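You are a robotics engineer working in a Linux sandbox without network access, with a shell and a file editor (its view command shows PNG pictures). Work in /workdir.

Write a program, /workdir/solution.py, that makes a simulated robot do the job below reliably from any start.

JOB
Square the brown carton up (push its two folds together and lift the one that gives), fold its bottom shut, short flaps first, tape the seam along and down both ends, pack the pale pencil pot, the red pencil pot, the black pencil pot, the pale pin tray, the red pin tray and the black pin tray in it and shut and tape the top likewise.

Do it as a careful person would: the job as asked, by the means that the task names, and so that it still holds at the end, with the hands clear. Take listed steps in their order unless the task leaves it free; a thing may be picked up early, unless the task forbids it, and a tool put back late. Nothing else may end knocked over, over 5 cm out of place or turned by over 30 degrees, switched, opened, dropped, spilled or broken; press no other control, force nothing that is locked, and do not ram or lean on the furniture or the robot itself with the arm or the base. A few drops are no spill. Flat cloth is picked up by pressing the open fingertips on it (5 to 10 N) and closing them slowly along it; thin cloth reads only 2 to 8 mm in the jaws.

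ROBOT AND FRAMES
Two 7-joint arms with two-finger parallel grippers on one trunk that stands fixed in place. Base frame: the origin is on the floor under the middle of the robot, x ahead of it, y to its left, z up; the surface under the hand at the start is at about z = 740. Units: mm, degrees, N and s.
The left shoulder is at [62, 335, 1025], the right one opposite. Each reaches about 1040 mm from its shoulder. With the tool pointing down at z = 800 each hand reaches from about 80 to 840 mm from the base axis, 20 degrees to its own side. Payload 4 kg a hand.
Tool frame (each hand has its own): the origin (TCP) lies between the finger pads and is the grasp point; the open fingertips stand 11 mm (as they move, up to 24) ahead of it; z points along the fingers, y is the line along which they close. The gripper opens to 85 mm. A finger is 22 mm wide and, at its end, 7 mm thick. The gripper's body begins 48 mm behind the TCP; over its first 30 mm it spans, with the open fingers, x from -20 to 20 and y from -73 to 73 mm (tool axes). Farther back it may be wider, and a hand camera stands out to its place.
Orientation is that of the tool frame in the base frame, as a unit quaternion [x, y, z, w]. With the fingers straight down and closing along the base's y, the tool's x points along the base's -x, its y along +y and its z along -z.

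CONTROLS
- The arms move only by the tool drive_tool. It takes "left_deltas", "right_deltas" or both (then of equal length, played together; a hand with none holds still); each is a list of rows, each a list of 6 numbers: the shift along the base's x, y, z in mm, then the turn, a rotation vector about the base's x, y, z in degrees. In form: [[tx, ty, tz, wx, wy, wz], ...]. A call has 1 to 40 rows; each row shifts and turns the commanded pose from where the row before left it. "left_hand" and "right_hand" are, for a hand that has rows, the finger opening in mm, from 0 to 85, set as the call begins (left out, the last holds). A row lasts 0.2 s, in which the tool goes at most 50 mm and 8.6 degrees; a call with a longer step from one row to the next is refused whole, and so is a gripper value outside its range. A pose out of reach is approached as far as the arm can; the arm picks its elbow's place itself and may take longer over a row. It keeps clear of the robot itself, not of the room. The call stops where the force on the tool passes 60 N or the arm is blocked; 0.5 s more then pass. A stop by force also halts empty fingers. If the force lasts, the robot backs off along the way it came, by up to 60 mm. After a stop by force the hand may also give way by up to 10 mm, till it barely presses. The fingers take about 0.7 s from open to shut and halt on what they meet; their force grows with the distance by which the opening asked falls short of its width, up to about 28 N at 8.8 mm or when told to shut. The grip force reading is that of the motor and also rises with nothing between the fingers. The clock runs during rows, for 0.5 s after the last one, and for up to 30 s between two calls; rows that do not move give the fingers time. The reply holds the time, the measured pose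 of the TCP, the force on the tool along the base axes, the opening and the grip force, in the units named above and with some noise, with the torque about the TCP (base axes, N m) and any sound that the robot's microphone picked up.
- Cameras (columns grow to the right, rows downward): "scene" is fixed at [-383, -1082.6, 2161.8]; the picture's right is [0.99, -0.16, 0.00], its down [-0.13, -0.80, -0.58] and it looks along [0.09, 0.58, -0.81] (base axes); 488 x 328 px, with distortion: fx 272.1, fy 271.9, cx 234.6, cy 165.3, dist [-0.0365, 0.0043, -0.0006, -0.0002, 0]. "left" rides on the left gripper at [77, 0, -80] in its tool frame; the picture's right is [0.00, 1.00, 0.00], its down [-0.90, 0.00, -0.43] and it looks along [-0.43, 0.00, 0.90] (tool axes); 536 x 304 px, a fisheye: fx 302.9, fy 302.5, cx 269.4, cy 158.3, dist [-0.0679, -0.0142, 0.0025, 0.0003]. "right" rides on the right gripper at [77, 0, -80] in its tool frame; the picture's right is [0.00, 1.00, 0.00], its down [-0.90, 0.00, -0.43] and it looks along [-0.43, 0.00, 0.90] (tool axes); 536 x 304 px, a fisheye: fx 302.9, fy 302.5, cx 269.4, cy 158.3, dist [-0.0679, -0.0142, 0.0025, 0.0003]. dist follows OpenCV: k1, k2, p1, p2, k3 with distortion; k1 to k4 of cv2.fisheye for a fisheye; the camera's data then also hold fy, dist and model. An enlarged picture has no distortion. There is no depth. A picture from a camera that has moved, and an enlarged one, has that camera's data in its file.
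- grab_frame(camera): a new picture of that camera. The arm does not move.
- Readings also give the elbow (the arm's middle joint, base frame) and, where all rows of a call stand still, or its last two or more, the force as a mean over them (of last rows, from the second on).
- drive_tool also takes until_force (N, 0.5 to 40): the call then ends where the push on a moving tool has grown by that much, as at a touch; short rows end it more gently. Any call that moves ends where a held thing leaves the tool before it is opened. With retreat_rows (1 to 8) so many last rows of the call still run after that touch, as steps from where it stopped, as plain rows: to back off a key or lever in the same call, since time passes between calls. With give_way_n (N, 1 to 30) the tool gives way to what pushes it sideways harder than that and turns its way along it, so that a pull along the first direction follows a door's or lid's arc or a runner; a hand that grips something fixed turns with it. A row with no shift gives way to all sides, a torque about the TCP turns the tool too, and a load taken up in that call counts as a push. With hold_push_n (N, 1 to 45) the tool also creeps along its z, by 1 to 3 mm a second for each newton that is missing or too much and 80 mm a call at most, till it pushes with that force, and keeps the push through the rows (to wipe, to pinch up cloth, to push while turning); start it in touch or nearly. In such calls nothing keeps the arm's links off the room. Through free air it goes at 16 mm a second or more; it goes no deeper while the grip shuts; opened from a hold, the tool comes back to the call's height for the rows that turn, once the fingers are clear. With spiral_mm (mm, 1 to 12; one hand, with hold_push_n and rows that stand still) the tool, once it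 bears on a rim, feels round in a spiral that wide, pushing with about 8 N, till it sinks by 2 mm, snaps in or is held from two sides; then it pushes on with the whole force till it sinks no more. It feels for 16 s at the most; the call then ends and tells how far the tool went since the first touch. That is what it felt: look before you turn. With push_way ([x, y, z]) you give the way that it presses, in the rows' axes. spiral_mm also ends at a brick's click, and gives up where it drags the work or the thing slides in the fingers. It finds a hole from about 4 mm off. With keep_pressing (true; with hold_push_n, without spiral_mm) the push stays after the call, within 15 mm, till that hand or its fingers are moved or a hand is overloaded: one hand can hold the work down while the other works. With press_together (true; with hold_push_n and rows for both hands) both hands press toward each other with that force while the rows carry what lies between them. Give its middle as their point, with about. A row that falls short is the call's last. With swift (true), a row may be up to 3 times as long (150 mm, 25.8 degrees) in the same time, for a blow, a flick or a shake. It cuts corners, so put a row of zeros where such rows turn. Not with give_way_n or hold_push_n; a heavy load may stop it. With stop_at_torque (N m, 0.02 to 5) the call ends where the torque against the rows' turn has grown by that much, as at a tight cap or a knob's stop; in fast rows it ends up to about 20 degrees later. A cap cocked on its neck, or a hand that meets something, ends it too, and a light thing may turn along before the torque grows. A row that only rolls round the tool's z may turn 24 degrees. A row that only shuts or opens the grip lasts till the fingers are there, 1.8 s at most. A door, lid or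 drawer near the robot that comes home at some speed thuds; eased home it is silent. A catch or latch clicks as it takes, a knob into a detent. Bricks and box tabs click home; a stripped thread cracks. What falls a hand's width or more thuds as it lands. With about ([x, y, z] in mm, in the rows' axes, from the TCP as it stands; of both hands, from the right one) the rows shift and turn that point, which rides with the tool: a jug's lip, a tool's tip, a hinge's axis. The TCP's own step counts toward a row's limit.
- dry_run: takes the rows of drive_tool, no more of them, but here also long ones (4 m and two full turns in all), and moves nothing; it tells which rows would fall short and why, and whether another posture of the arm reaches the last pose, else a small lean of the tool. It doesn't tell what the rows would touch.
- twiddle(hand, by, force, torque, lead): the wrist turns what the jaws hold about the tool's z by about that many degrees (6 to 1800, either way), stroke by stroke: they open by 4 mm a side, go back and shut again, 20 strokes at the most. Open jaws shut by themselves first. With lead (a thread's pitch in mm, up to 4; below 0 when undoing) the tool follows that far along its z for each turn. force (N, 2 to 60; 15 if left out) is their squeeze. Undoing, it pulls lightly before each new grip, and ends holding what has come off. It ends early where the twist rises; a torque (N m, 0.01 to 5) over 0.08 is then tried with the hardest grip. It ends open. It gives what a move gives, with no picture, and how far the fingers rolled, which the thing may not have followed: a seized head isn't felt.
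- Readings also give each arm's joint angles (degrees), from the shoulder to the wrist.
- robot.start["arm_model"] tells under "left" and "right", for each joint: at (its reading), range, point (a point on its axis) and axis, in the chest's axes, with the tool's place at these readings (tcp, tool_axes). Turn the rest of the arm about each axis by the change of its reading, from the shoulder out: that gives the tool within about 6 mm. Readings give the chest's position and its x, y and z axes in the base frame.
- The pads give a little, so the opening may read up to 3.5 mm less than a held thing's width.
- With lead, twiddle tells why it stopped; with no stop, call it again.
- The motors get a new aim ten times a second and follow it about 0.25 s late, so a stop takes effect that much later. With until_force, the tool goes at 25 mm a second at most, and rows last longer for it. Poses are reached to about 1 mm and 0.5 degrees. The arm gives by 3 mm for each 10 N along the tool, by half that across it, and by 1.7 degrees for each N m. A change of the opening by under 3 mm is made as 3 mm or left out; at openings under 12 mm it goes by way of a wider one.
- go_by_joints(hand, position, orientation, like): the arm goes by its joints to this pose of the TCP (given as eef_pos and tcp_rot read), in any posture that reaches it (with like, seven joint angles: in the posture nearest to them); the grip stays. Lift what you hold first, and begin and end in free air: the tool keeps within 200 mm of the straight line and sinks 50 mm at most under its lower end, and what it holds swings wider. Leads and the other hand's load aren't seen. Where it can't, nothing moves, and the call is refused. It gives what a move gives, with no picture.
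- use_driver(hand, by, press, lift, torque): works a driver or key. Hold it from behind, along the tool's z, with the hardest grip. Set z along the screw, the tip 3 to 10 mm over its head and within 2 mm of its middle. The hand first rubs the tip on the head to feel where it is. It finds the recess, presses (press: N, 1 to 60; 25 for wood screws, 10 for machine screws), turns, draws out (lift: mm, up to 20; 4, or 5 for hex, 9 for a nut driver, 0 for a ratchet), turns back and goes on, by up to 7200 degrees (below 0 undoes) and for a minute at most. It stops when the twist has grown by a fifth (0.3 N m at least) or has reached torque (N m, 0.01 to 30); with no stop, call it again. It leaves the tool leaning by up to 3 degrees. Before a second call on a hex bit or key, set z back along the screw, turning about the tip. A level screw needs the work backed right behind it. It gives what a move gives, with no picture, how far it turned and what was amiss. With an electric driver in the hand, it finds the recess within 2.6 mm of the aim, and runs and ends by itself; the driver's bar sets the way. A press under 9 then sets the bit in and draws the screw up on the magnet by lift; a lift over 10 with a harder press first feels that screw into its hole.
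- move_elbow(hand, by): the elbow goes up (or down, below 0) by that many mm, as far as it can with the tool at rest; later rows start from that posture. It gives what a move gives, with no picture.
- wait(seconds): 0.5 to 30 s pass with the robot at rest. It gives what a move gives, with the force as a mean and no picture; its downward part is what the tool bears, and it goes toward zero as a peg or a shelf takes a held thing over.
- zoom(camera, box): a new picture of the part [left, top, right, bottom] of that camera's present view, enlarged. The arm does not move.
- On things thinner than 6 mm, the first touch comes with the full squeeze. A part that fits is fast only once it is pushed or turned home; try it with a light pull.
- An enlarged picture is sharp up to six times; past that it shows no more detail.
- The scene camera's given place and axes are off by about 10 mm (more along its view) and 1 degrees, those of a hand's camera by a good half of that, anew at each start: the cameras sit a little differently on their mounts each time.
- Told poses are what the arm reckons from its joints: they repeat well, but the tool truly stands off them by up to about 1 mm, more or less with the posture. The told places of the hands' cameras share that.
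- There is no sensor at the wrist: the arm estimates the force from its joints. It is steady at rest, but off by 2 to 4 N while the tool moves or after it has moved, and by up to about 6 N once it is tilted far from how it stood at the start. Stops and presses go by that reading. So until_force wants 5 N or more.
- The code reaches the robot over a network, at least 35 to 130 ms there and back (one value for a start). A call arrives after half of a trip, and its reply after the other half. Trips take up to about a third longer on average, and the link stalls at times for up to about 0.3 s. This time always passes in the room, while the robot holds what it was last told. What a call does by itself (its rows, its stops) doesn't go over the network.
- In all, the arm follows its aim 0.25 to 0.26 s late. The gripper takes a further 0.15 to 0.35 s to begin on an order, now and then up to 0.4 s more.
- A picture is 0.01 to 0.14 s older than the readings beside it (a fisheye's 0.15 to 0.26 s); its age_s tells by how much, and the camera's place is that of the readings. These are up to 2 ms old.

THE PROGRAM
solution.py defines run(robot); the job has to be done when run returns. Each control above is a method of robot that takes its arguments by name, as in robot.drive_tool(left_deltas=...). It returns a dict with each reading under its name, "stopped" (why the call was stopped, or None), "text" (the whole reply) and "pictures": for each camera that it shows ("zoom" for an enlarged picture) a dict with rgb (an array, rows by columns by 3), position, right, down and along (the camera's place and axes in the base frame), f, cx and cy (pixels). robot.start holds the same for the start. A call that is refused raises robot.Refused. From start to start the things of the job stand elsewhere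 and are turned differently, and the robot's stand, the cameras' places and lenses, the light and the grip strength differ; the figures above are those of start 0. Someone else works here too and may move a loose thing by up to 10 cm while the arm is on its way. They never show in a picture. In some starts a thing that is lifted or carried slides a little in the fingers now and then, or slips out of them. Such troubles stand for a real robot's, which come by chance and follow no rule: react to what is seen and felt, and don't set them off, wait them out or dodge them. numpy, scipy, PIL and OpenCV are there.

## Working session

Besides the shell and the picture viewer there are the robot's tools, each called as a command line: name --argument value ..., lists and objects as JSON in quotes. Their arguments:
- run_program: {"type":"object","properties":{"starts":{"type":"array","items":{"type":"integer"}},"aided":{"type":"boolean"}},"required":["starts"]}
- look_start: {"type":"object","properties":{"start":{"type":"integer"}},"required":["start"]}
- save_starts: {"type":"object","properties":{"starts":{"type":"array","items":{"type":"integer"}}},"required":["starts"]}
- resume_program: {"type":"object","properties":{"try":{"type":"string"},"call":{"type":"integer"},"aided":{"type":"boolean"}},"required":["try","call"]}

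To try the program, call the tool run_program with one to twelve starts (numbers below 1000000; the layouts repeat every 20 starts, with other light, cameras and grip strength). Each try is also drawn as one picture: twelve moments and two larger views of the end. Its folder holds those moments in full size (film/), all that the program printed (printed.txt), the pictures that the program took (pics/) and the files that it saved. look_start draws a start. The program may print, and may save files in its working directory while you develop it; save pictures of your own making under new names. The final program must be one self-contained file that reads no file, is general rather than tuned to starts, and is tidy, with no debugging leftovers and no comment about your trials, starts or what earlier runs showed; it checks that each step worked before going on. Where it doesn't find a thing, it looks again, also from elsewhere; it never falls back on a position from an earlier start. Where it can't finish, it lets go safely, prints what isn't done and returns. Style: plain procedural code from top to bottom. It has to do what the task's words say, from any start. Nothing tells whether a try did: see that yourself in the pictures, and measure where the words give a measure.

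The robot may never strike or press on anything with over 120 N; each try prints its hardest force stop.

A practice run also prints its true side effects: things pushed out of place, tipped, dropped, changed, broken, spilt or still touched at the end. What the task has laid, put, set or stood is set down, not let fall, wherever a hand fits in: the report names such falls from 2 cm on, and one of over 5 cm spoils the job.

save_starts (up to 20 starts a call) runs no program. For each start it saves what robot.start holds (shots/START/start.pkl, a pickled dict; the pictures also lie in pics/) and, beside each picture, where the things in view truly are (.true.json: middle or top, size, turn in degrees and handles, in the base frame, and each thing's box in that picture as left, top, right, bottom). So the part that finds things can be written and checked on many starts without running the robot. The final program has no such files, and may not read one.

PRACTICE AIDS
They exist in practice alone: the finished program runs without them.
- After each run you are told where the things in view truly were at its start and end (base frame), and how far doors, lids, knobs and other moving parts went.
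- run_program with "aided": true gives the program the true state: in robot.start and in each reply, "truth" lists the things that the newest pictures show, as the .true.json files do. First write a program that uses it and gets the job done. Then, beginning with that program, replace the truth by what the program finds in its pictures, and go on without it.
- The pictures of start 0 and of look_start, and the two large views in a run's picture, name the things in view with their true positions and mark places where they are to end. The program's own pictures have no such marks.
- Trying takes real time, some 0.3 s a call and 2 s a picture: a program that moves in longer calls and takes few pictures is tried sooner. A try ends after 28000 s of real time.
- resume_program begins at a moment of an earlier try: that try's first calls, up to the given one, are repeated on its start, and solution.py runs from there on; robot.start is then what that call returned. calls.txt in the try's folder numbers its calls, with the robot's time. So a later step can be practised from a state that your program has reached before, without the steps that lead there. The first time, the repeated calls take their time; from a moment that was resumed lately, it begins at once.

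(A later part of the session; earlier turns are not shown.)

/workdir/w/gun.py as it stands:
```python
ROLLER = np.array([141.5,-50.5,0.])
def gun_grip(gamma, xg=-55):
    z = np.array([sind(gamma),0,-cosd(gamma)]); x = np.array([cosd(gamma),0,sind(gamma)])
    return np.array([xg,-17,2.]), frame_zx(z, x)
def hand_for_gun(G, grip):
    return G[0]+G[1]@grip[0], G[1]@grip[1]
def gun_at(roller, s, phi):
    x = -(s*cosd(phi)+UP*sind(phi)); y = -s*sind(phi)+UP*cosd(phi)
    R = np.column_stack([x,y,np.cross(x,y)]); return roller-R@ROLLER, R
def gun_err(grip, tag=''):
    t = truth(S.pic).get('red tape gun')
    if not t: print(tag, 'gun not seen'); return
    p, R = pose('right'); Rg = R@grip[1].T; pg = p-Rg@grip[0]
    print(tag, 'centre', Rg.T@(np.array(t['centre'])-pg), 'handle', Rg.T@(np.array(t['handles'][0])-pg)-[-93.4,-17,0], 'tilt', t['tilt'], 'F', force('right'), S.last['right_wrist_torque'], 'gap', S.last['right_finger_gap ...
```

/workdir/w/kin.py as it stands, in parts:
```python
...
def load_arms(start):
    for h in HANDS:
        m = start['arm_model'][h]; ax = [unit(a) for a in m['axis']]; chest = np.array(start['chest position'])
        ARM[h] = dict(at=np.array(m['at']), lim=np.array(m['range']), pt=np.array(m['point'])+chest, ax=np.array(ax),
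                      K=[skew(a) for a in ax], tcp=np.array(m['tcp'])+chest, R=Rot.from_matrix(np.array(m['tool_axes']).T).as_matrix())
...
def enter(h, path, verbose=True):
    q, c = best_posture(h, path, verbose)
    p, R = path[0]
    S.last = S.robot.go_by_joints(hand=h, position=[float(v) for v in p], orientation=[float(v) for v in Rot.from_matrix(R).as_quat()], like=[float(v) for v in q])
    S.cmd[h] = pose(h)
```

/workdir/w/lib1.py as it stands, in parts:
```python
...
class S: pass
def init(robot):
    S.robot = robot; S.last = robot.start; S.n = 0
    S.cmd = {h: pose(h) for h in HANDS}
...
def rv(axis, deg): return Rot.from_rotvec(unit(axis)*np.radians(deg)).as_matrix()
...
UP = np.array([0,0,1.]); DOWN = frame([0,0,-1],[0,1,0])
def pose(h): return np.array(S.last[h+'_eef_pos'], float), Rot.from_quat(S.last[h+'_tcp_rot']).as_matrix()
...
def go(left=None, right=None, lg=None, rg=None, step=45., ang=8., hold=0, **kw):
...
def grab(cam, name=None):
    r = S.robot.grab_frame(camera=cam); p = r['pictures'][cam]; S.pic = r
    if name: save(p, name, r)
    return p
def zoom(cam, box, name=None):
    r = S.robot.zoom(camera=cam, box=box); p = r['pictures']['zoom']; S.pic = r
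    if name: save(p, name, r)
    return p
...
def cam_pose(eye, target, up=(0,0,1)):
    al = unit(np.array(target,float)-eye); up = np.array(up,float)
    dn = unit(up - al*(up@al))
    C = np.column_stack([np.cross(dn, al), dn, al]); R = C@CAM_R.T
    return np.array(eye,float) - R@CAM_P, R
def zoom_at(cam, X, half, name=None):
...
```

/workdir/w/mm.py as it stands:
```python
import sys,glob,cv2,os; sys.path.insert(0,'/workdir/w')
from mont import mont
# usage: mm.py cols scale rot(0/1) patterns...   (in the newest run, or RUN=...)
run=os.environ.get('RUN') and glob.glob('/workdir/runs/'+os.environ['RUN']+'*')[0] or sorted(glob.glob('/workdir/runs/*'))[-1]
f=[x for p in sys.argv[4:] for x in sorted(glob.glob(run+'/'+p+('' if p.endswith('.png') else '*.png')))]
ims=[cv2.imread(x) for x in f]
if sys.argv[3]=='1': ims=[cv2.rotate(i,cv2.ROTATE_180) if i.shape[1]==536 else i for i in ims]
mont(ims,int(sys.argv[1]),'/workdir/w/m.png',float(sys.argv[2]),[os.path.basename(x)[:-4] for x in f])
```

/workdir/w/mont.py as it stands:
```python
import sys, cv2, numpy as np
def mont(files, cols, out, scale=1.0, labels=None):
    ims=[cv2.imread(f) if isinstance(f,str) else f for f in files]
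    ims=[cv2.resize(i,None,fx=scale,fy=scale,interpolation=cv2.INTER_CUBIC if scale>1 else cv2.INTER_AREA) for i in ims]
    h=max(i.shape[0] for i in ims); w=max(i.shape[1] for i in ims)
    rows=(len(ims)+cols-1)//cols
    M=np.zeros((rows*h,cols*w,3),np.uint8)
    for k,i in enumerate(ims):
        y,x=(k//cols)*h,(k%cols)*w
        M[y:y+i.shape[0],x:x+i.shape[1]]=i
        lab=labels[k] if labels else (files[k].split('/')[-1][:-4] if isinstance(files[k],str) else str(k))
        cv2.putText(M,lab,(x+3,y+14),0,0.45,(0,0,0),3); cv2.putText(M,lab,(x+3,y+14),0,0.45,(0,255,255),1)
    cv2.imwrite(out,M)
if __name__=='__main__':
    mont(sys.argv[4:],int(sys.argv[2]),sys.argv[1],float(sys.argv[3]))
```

resume_program --try "012_start3" --call 10 --aided true

```text
start 3: the program ran to its end; ended at 61 s after 24 calls; force stops 0; side effects: tape gun is still touched; picture: runs/014_start3/film.png
truly, at the start (base frame, mm): brown carton middle [373.0, -155.0, 742.0], turned -90.0 degrees; pale pencil pot middle [572.0, 179.0, 775.0], turned -32.0 degrees; brown carton inside top [331.0, -155.0, 823.0], turned -90.0 degrees; red pencil pot middle [383.0, 103.0, 775.0], turned -168.0 degrees; black pencil pot middle [235.0, 185.0, 775.0], turned 3.0 degrees; pale pin tray middle [545.0, -47.0, 757.0], turned -80.0 degrees; red pin tray middle [345.0, 256.0, 757.0], turned 152.0 degrees; black pin tray middle [581.0, 64.0, 757.0], turned 144.0 degrees; leaflet middle [707.0, -235.0, 873.0], turned -90.0 degrees; brown carton front top flap middle [462.0, -155.0, 742.0], turned to 0.0 degrees (shut 90.0, open 0.0); brown carton left top flap middle [458.0, -125.0, 748.0], turned to 0.0 degrees (shut 90.0, open 0.0); brown carton back top flap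 middle [462.0, -315.0, 751.0], turned to 0.0 degrees (shut 90.0, open 0.0); brown carton left wall middle [373.0, -125.0, 748.0], turned to 2.0 degrees (shut 90.0, open 0.0); brown carton back wall middle [373.0, -315.0, 751.0], turned to 178.0 degrees (shut 90.0, open 0.0); brown carton left bottom flap middle [288.0, -125.0, 748.0], turned to 0.0 degrees (shut 90.0, open 0.0); brown carton front bottom flap middle [284.0, -155.0, 742.0], turned to 0.0 degrees (shut 90.0, open 0.0)
truly, at the end (base frame, mm): brown carton middle [373.0, -155.0, 742.0], turned -90.0 degrees; brown carton inside top [331.0, -155.0, 823.0], turned -90.0 degrees; red pencil pot middle [383.0, 103.0, 775.0], turned -168.0 degrees; black pencil pot middle [235.0, 185.0, 775.0], turned 3.0 degrees; pale pin tray middle [545.0, -47.0, 757.0], turned -80.0 degrees; red pin tray middle [345.0, 256.0, 757.0], turned 152.0 degrees; black pin tray middle [581.0, 64.0, 757.0], turned 144.0 degrees; red tape gun middle [372.0, -227.0, 884.0], turned -92.0 degrees; brown carton left bottom flap middle [288.0, -125.0, 748.0], turned to 0.0 degrees (shut 90.0, open 0.0); brown carton front bottom flap middle [284.0, -155.0, 742.0], turned to 0.0 degrees (shut 90.0, open 0.0); brown carton left wall middle [373.0, -125.0, 748.0], turned to 2.0 degrees (shut 90.0, open 0.0); brown carton back wall middle [373.0, -315.0, 751.0], turned to 178.0 degrees (shut 90.0, open 0.0); brown carton front top flap middle [462.0, -155.0, 742.0], turned to 0.1 degrees (shut 90.0, open 0.0); brown carton left top flap middle [458.0, -125.0, 748.0], turned to 0.0 degrees (shut 90.0, open 0.0); brown carton back top flap middle [462.0, -315.0, 751.0], turned to 0.0 degrees (shut 90.0, open 0.0); brown carton back bottom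 flap middle [284.0, -315.0, 751.0], turned to 0.0 degrees (shut 90.0, open 0.0)
truly, parts that move: brown carton front top flap turns from 90 (shut) to 0 (open) degrees: 0 at the start, 0 to 0.1 on the way, 0.1 at the end; brown carton left top flap turns from 90 (shut) to 0 (open) degrees: 0 at the start, 0 to 0 on the way, 0 at the end; brown carton back top flap turns from 90 (shut) to 0 (open) degrees: 0 at the start, 0 to 0 on the way, 0 at the end; brown carton left wall turns from 90 (shut) to 0 (open) degrees: 2 at the start, 2 to 2 on the way, 2 at the end; brown carton back wall turns from 90 (shut) to 0 (open) degrees: 178 at the start, 178 to 178 on the way, 178 at the end; brown carton left bottom flap turns from 90 (shut) to 0 (open) degrees: 0 at the start, 0 to 0 on the way, 0 at the end; brown carton front bottom flap turns from 90 (shut) to 0 (open) degrees: 0 at the start, 0 to 0 on the way, 0 at the end; brown carton back bottom flap turns from 90 (shut) to 0 (open) degrees: 0 at the start, 0 to 0 on the way, 0 at the end
above centre [ 0.3  0.6 -1.2] handle [ 0.7 -0.4  1.3] tilt 92 F [ 1.4 -0.7 -2.1] [0.06, -0.02, -0.14] gap 22.0 20.2
touch centre [ 0.2  0.9 -2. ] handle [ 0.6 -0.3  1.5] tilt 92 F [-0.4 -2.  -2.5] [0.32, 0.09, -0.17] gap 22.0 19.6
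    stopped in row 8 (right hand): the force on the tool changed by as much as was asked; the commanded pose now lies on the row's line, as far along as the tool got []
 t 42.2 stopped stopped in row 8 (right hand): the force on the tool changed by as much as was asked; the commanded pose now lies on the row's line, as far along as the tool got
    r [374.3, -196.8, 962.2] err [0. 0. 0.] 0.0 F [-0.4, -2.0, -2.5] gap 22.0 19.6 [-8, 49, -44, 77, 8, 103, -36]
dz 1.2000000000000455
press centre [ 0.1 -0.1 -1.5] handle [ 0.5 -0.5  1.8] tilt 92 F [ 0.1 -1.2  5. ] [-0.07, 0.22, -0.08] gap 22.0 19.5
roll10 centre [ 0.3  0.4 -1.8] handle [ 0.6 -0.2  1.9] tilt 92 F [ 0.9 -0.6  4.6] [0.27, 0.3, -0.19] gap 22.0 20.2
roll40 centre [ 0.1  0.1 -1.9] handle [0.5 0.3 1.9] tilt 92 F [ 2.  -1.   6.4] [0.23, 0.24, -0.35] gap 22.0 19.9
roll100 centre [ 0.2  0.1 -1.6] handle [0.6 0.3 1.1] tilt 92 F [ 1.6 -2.1  0.1] [0.13, 0.33, -0.49] gap 22.0 19.5
phi110 centre [ 0.1  0.2 -2. ] handle [-0.2 -0.1  2. ] tilt 92 F [ 1.7 -1.6  1.6] [-0.03, 0.06, -0.24] gap 22.0 20.1
phi125 centre [ 0.1  0.6 -1. ] handle [0.7 0.1 1.4] tilt 92 F [ 2.1 -2.8  2.9] [-0.01, -0.12, -0.25] gap 22.0 19.6
phi132 centre [ 0.3 -0.2 -1.2] handle [ 0.  -0.   1.3] tilt 91 F [-0.7 -1.7 16.8] [-0.08, -0.09, -0.21] gap 22.0 19.4
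up20 centre [0.2 0.6 0.1] handle [0.4 1.  1.8] tilt 91 F [ 1.8 -1.  -2.2] [0.66, 0.08, -0.25] gap 22.0 19.4
up50 centre [ 0.3 -0.1 -1.3] handle [-0.   0.3  1.4] tilt 91 F [ 2.5 -1.  -2.6] [0.65, 0.23, -0.34] gap 22.0 19.9
 backB=0.0 backT=0.0 backW=178.0 frontB=0.0 frontT=0.1 leftB=0.0 leftT=0.0 leftW=2.0 | carton [373.0, -155.0, 742.0] y-90.0 t0 | red tape gun [372.0, -227.0, 884.0] y-92.0 t91
```

```bash
cd /workdir; python3 w/mm.py 4 0.75 1 s02 s03 s04 s05 s06 s09 s10 s11
```

```text
(no output)
```

View /workdir/w/m.png

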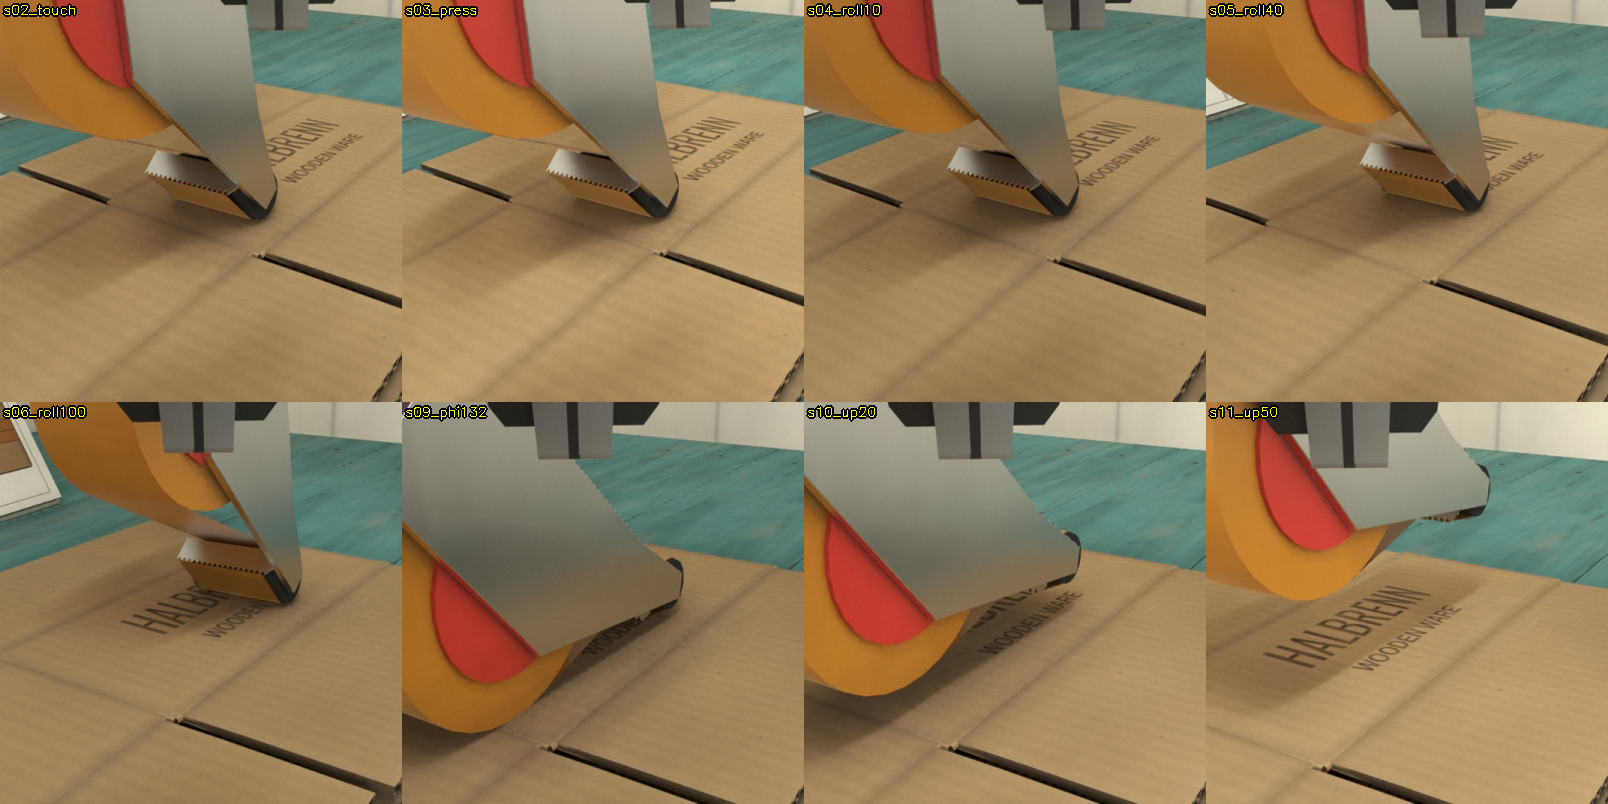

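```bash
cd /workdir; cat > w/e3.py <<'E'
def run(robot):
    init(robot); load_arms(robot.start)
    grip = gun_grip(45); s = np.array([-1,0.,0])
    S.scene = grab('scene')
    A = np.array([385,-125,749.5+12])
    def at(X, phi): 
        G = gun_at(X,s,phi); p, R = hand_for_gun(G,grip); Q = rv(G[1][:,1], -2); return X+Q@(p-X), Q@R
    def rep(tag, X):
        S.n += 1; zoom_at('left', X, 110, f's{S.n:02d}_{tag}'); gun_err(grip, tag)
    go(left=cam_pose(np.array([400,170,900.]), A+10*UP+20*s), lg=0); go(right=at(A+120*UP,70)); go(right=at(A+20*UP,70), hold=2)
    go(right=at(A-10*UP,70), step=3, until_force=6); rep('touch', A)
    z = pose('right')[0][2]-at(A,70)[0][2]; print('dz', z); A = A+(z-6)*UP
    go(right=at(A,70), hold=2); rep('press', A)
    for d in (30,60,120):
        go(right=at(A+d*s,70), step=5, hold=2); rep(f'roll{d}', A+d*s*0.6)
    for d in (60,-90):
        go(right=at(A+d*s,70), step=5, hold=2); rep(f'roll{d}', A+d*s*0.6)
    go(right=at(A-90*s+40*UP,70), step=5, hold=2); rep('up', A)
    print(S.last['text'])
E
cat w/lib1.py w/kin.py w/gun.py w/e3.py > solution.py
```

```text
(no output)
```

resume_program --try "012_start3" --call 10 --aided true

```text
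start 3: the program ran to its end; ended at 64 s after 20 calls; force stops 0; side effects: tape gun is still touched; picture: runs/015_start3/film.png
truly, at the start (base frame, mm): brown carton middle [373.0, -155.0, 742.0], turned -90.0 degrees; pale pencil pot middle [572.0, 179.0, 775.0], turned -32.0 degrees; brown carton inside top [331.0, -155.0, 823.0], turned -90.0 degrees; red pencil pot middle [383.0, 103.0, 775.0], turned -168.0 degrees; black pencil pot middle [235.0, 185.0, 775.0], turned 3.0 degrees; pale pin tray middle [545.0, -47.0, 757.0], turned -80.0 degrees; red pin tray middle [345.0, 256.0, 757.0], turned 152.0 degrees; black pin tray middle [581.0, 64.0, 757.0], turned 144.0 degrees; leaflet middle [707.0, -235.0, 873.0], turned -90.0 degrees; brown carton front top flap middle [462.0, -155.0, 742.0], turned to 0.0 degrees (shut 90.0, open 0.0); brown carton left top flap middle [458.0, -125.0, 748.0], turned to 0.0 degrees (shut 90.0, open 0.0); brown carton back top flap middle [462.0, -315.0, 751.0], turned to 0.0 degrees (shut 90.0, open 0.0); brown carton left wall middle [373.0, -125.0, 748.0], turned to 2.0 degrees (shut 90.0, open 0.0); brown carton back wall middle [373.0, -315.0, 751.0], turned to 178.0 degrees (shut 90.0, open 0.0); brown carton left bottom flap middle [288.0, -125.0, 748.0], turned to 0.0 degrees (shut 90.0, open 0.0); brown carton front bottom flap middle [284.0, -155.0, 742.0], turned to 0.0 degrees (shut 90.0, open 0.0)
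truly, at the end (base frame, mm): brown carton middle [373.0, -155.0, 742.0], turned -90.0 degrees; pale pencil pot middle [572.0, 179.0, 775.0], turned -32.0 degrees; brown carton inside top [331.0, -155.0, 823.0], turned -90.0 degrees; red pencil pot middle [383.0, 103.0, 775.0], turned -168.0 degrees; black pencil pot middle [235.0, 185.0, 775.0], turned 3.0 degrees; pale pin tray middle [545.0, -47.0, 757.0], turned -80.0 degrees; red pin tray middle [345.0, 256.0, 757.0], turned 152.0 degrees; black pin tray middle [581.0, 64.0, 757.0], turned 144.0 degrees; red tape gun middle [564.0, -118.0, 950.0], turned -5.0 degrees; brown carton left wall middle [373.0, -125.0, 748.0], turned to 2.0 degrees (shut 90.0, open 0.0); brown carton left top flap middle [458.0, -125.0, 748.0], turned to 0.4 degrees (shut 90.0, open 0.0); brown carton left bottom flap middle [288.0, -125.0, 748.0], turned to 0.0 degrees (shut 90.0, open 0.0); brown carton front top flap middle [462.0, -155.0, 742.0], turned to -0.0 degrees (shut 90.0, open 0.0); leaflet middle [707.0, -235.0, 873.0], turned -90.0 degrees; brown carton front bottom flap middle [284.0, -155.0, 742.0], turned to 0.1 degrees (shut 90.0, open 0.0); brown carton back top flap middle [462.0, -315.0, 751.0], turned to 0.0 degrees (shut 90.0, open 0.0)
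truly, parts that move: brown carton front top flap turns from 90 (shut) to 0 (open) degrees: 0 at the start, 0 to 0.1 on the way, -0 at the end; brown carton left top flap turns from 90 (shut) to 0 (open) degrees: 0 at the start, 0 to 0.4 on the way, 0.4 at the end; brown carton back top flap turns from 90 (shut) to 0 (open) degrees: 0 at the start, 0 to 0 on the way, 0 at the end; brown carton left wall turns from 90 (shut) to 0 (open) degrees: 2 at the start, 2 to 2 on the way, 2 at the end; brown carton back wall turns from 90 (shut) to 0 (open) degrees: 178 at the start, 178 to 178 on the way, 178 at the end; brown carton left bottom flap turns from 90 (shut) to 0 (open) degrees: 0 at the start, 0 to 0 on the way, 0 at the end; brown carton front bottom flap turns from 90 (shut) to 0 (open) degrees: 0 at the start, 0 to 0.1 on the way, 0.1 at the end; brown carton back bottom flap turns from 90 (shut) to 0 (open) degrees: 0 at the start, 0 to 0 on the way, 0 at the end
touch centre [-0.1 -0.2 -1.7] handle [ 0.7 -0.3  1. ] tilt 90 F [-0.8 -3.2 -4.4] [0.58, -0.17, -0.04] gap 22.0 20.1
dz 1.2396191623633968
press centre [ 0.4  0.  -2.2] handle [ 0.3 -0.6  1.5] tilt 90 F [-0.1 -1.1  9.5] [0.53, -0.45, 0.0] gap 22.0 19.8
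roll30 centre [ 0.2  0.2 -1.4] handle [ 0.5 -0.8  1.5] tilt 90 F [ 1.9 -2.2  6.7] [0.38, -0.74, 0.0] gap 22.0 19.5
roll60 centre [-1.5  0.7 -2.1] handle [-2.1  0.2 -0.7] tilt 88 F [ 1.4 -1.7  2.2] [0.19, -0.15, -0.09] gap 22.0 20.0
roll120 centre [-1.7  0.1 -1.6] handle [-1.8 -0.2 -0.4] tilt 88 F [ 0.6 -1.8 -1.1] [0.4, -0.19, -0.17] gap 22.0 20.2
roll60 centre [-1.7  0.4 -1.9] handle [-1.6 -0.3 -0.8] tilt 88 F [-1.2 -3.   0.7] [0.42, -0.33, -0.01] gap 22.0 19.9
roll-90 centre [-1.8  0.9 -2. ] handle [-1.7 -0.1 -0.8] tilt 88 F [-0.2 -2.1 -5.8] [0.27, 0.11, -0.06] gap 22.0 19.6
up centre [-2.   0.5 -2. ] handle [-1.6  0.4 -0.9] tilt 88 F [ 1.4 -2.2 -6.1] [0.43, 0.21, 0.24] gap 22.0 19.7
time: 64.2
left_eef_pos: [387.1, 60.4, 889.8]
left_tcp_rot: [0.699, 0.621, -0.265, 0.234]
left_force: [-1.2, -1.8, -1.0]
left_mean force: [-1.18, -1.74, -0.92]
left_wrist_torque: [-0.02, -0.26, 0.25]
left_finger_gap: 0.0
left_grasp_force: 15.9
left_joint angles: [-21.9, 37.8, -46.2, 120.3, 147.6, -28.0, 109.2]
left_elbow: [293.0, 432.0, 1359.9]
right_eef_pos: [529.9, -120.3, 994.3]
right_tcp_rot: [0.695, -0.602, -0.145, -0.364]
right_force: [1.4, -2.2, -6.1]
right_mean force: [0.9, -2.46, -6.29]
right_wrist_torque: [0.43, 0.21, 0.24]
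right_finger_gap: 22.0
right_grasp_force: 19.7
right_joint angles: [-33.7, 30.4, -47.8, 107.7, -35.3, 34.2, -60.7]
right_elbow: [230.0, -452.1, 1389.9]
right joints allow a turn about the tool's z of: [130.0, -330.0]
chest position: [-0.0, 0.1, 1024.8]
chest axes: [[1.0, 0.0, -0.0001], [0.0, 1.0, 0.0], [0.0001, 0.0, 1.0]]
```

```bash
cd /workdir; python3 w/mm.py 4 0.7 1 s0
```

```text
(no output)
```

View /workdir/w/m.png

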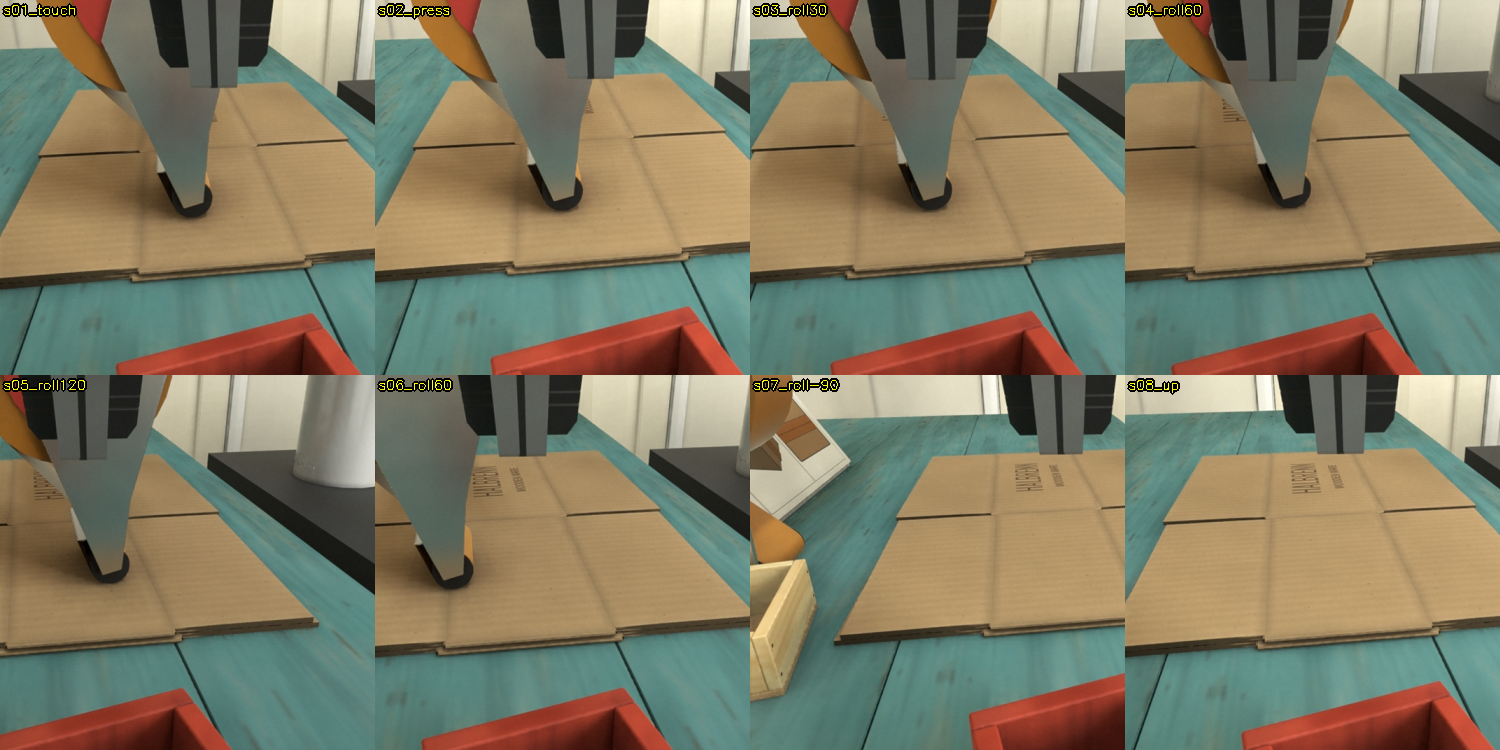

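```bash
cd /workdir; cat > w/e4.py <<'E'
def run(robot):
    init(robot); load_arms(robot.start)
    pickle.dump(robot.start, open('start.pkl','wb'))
    for h, y in (('left',150),('right',-330)):
        sg = 1 if h == 'left' else -1
        A = cam_pose(np.array([400,y,1340.]), [400,y,740], up=(-1,0,0))
        B = cam_pose(np.array([430,y-sg*130,1160.]), [430,y+sg*30,740], up=(0,sg,0))
        enter(h, [B, A], False)
        grab(h, h+'_B')
        go(**{h: A}, hold=1)
        grab(h, h+'_A'); zoom(h, [40,0,496,304], h+'_Z')
E
cat w/lib1.py w/kin.py w/e4.py > solution.py
```

```text
(no output)
```

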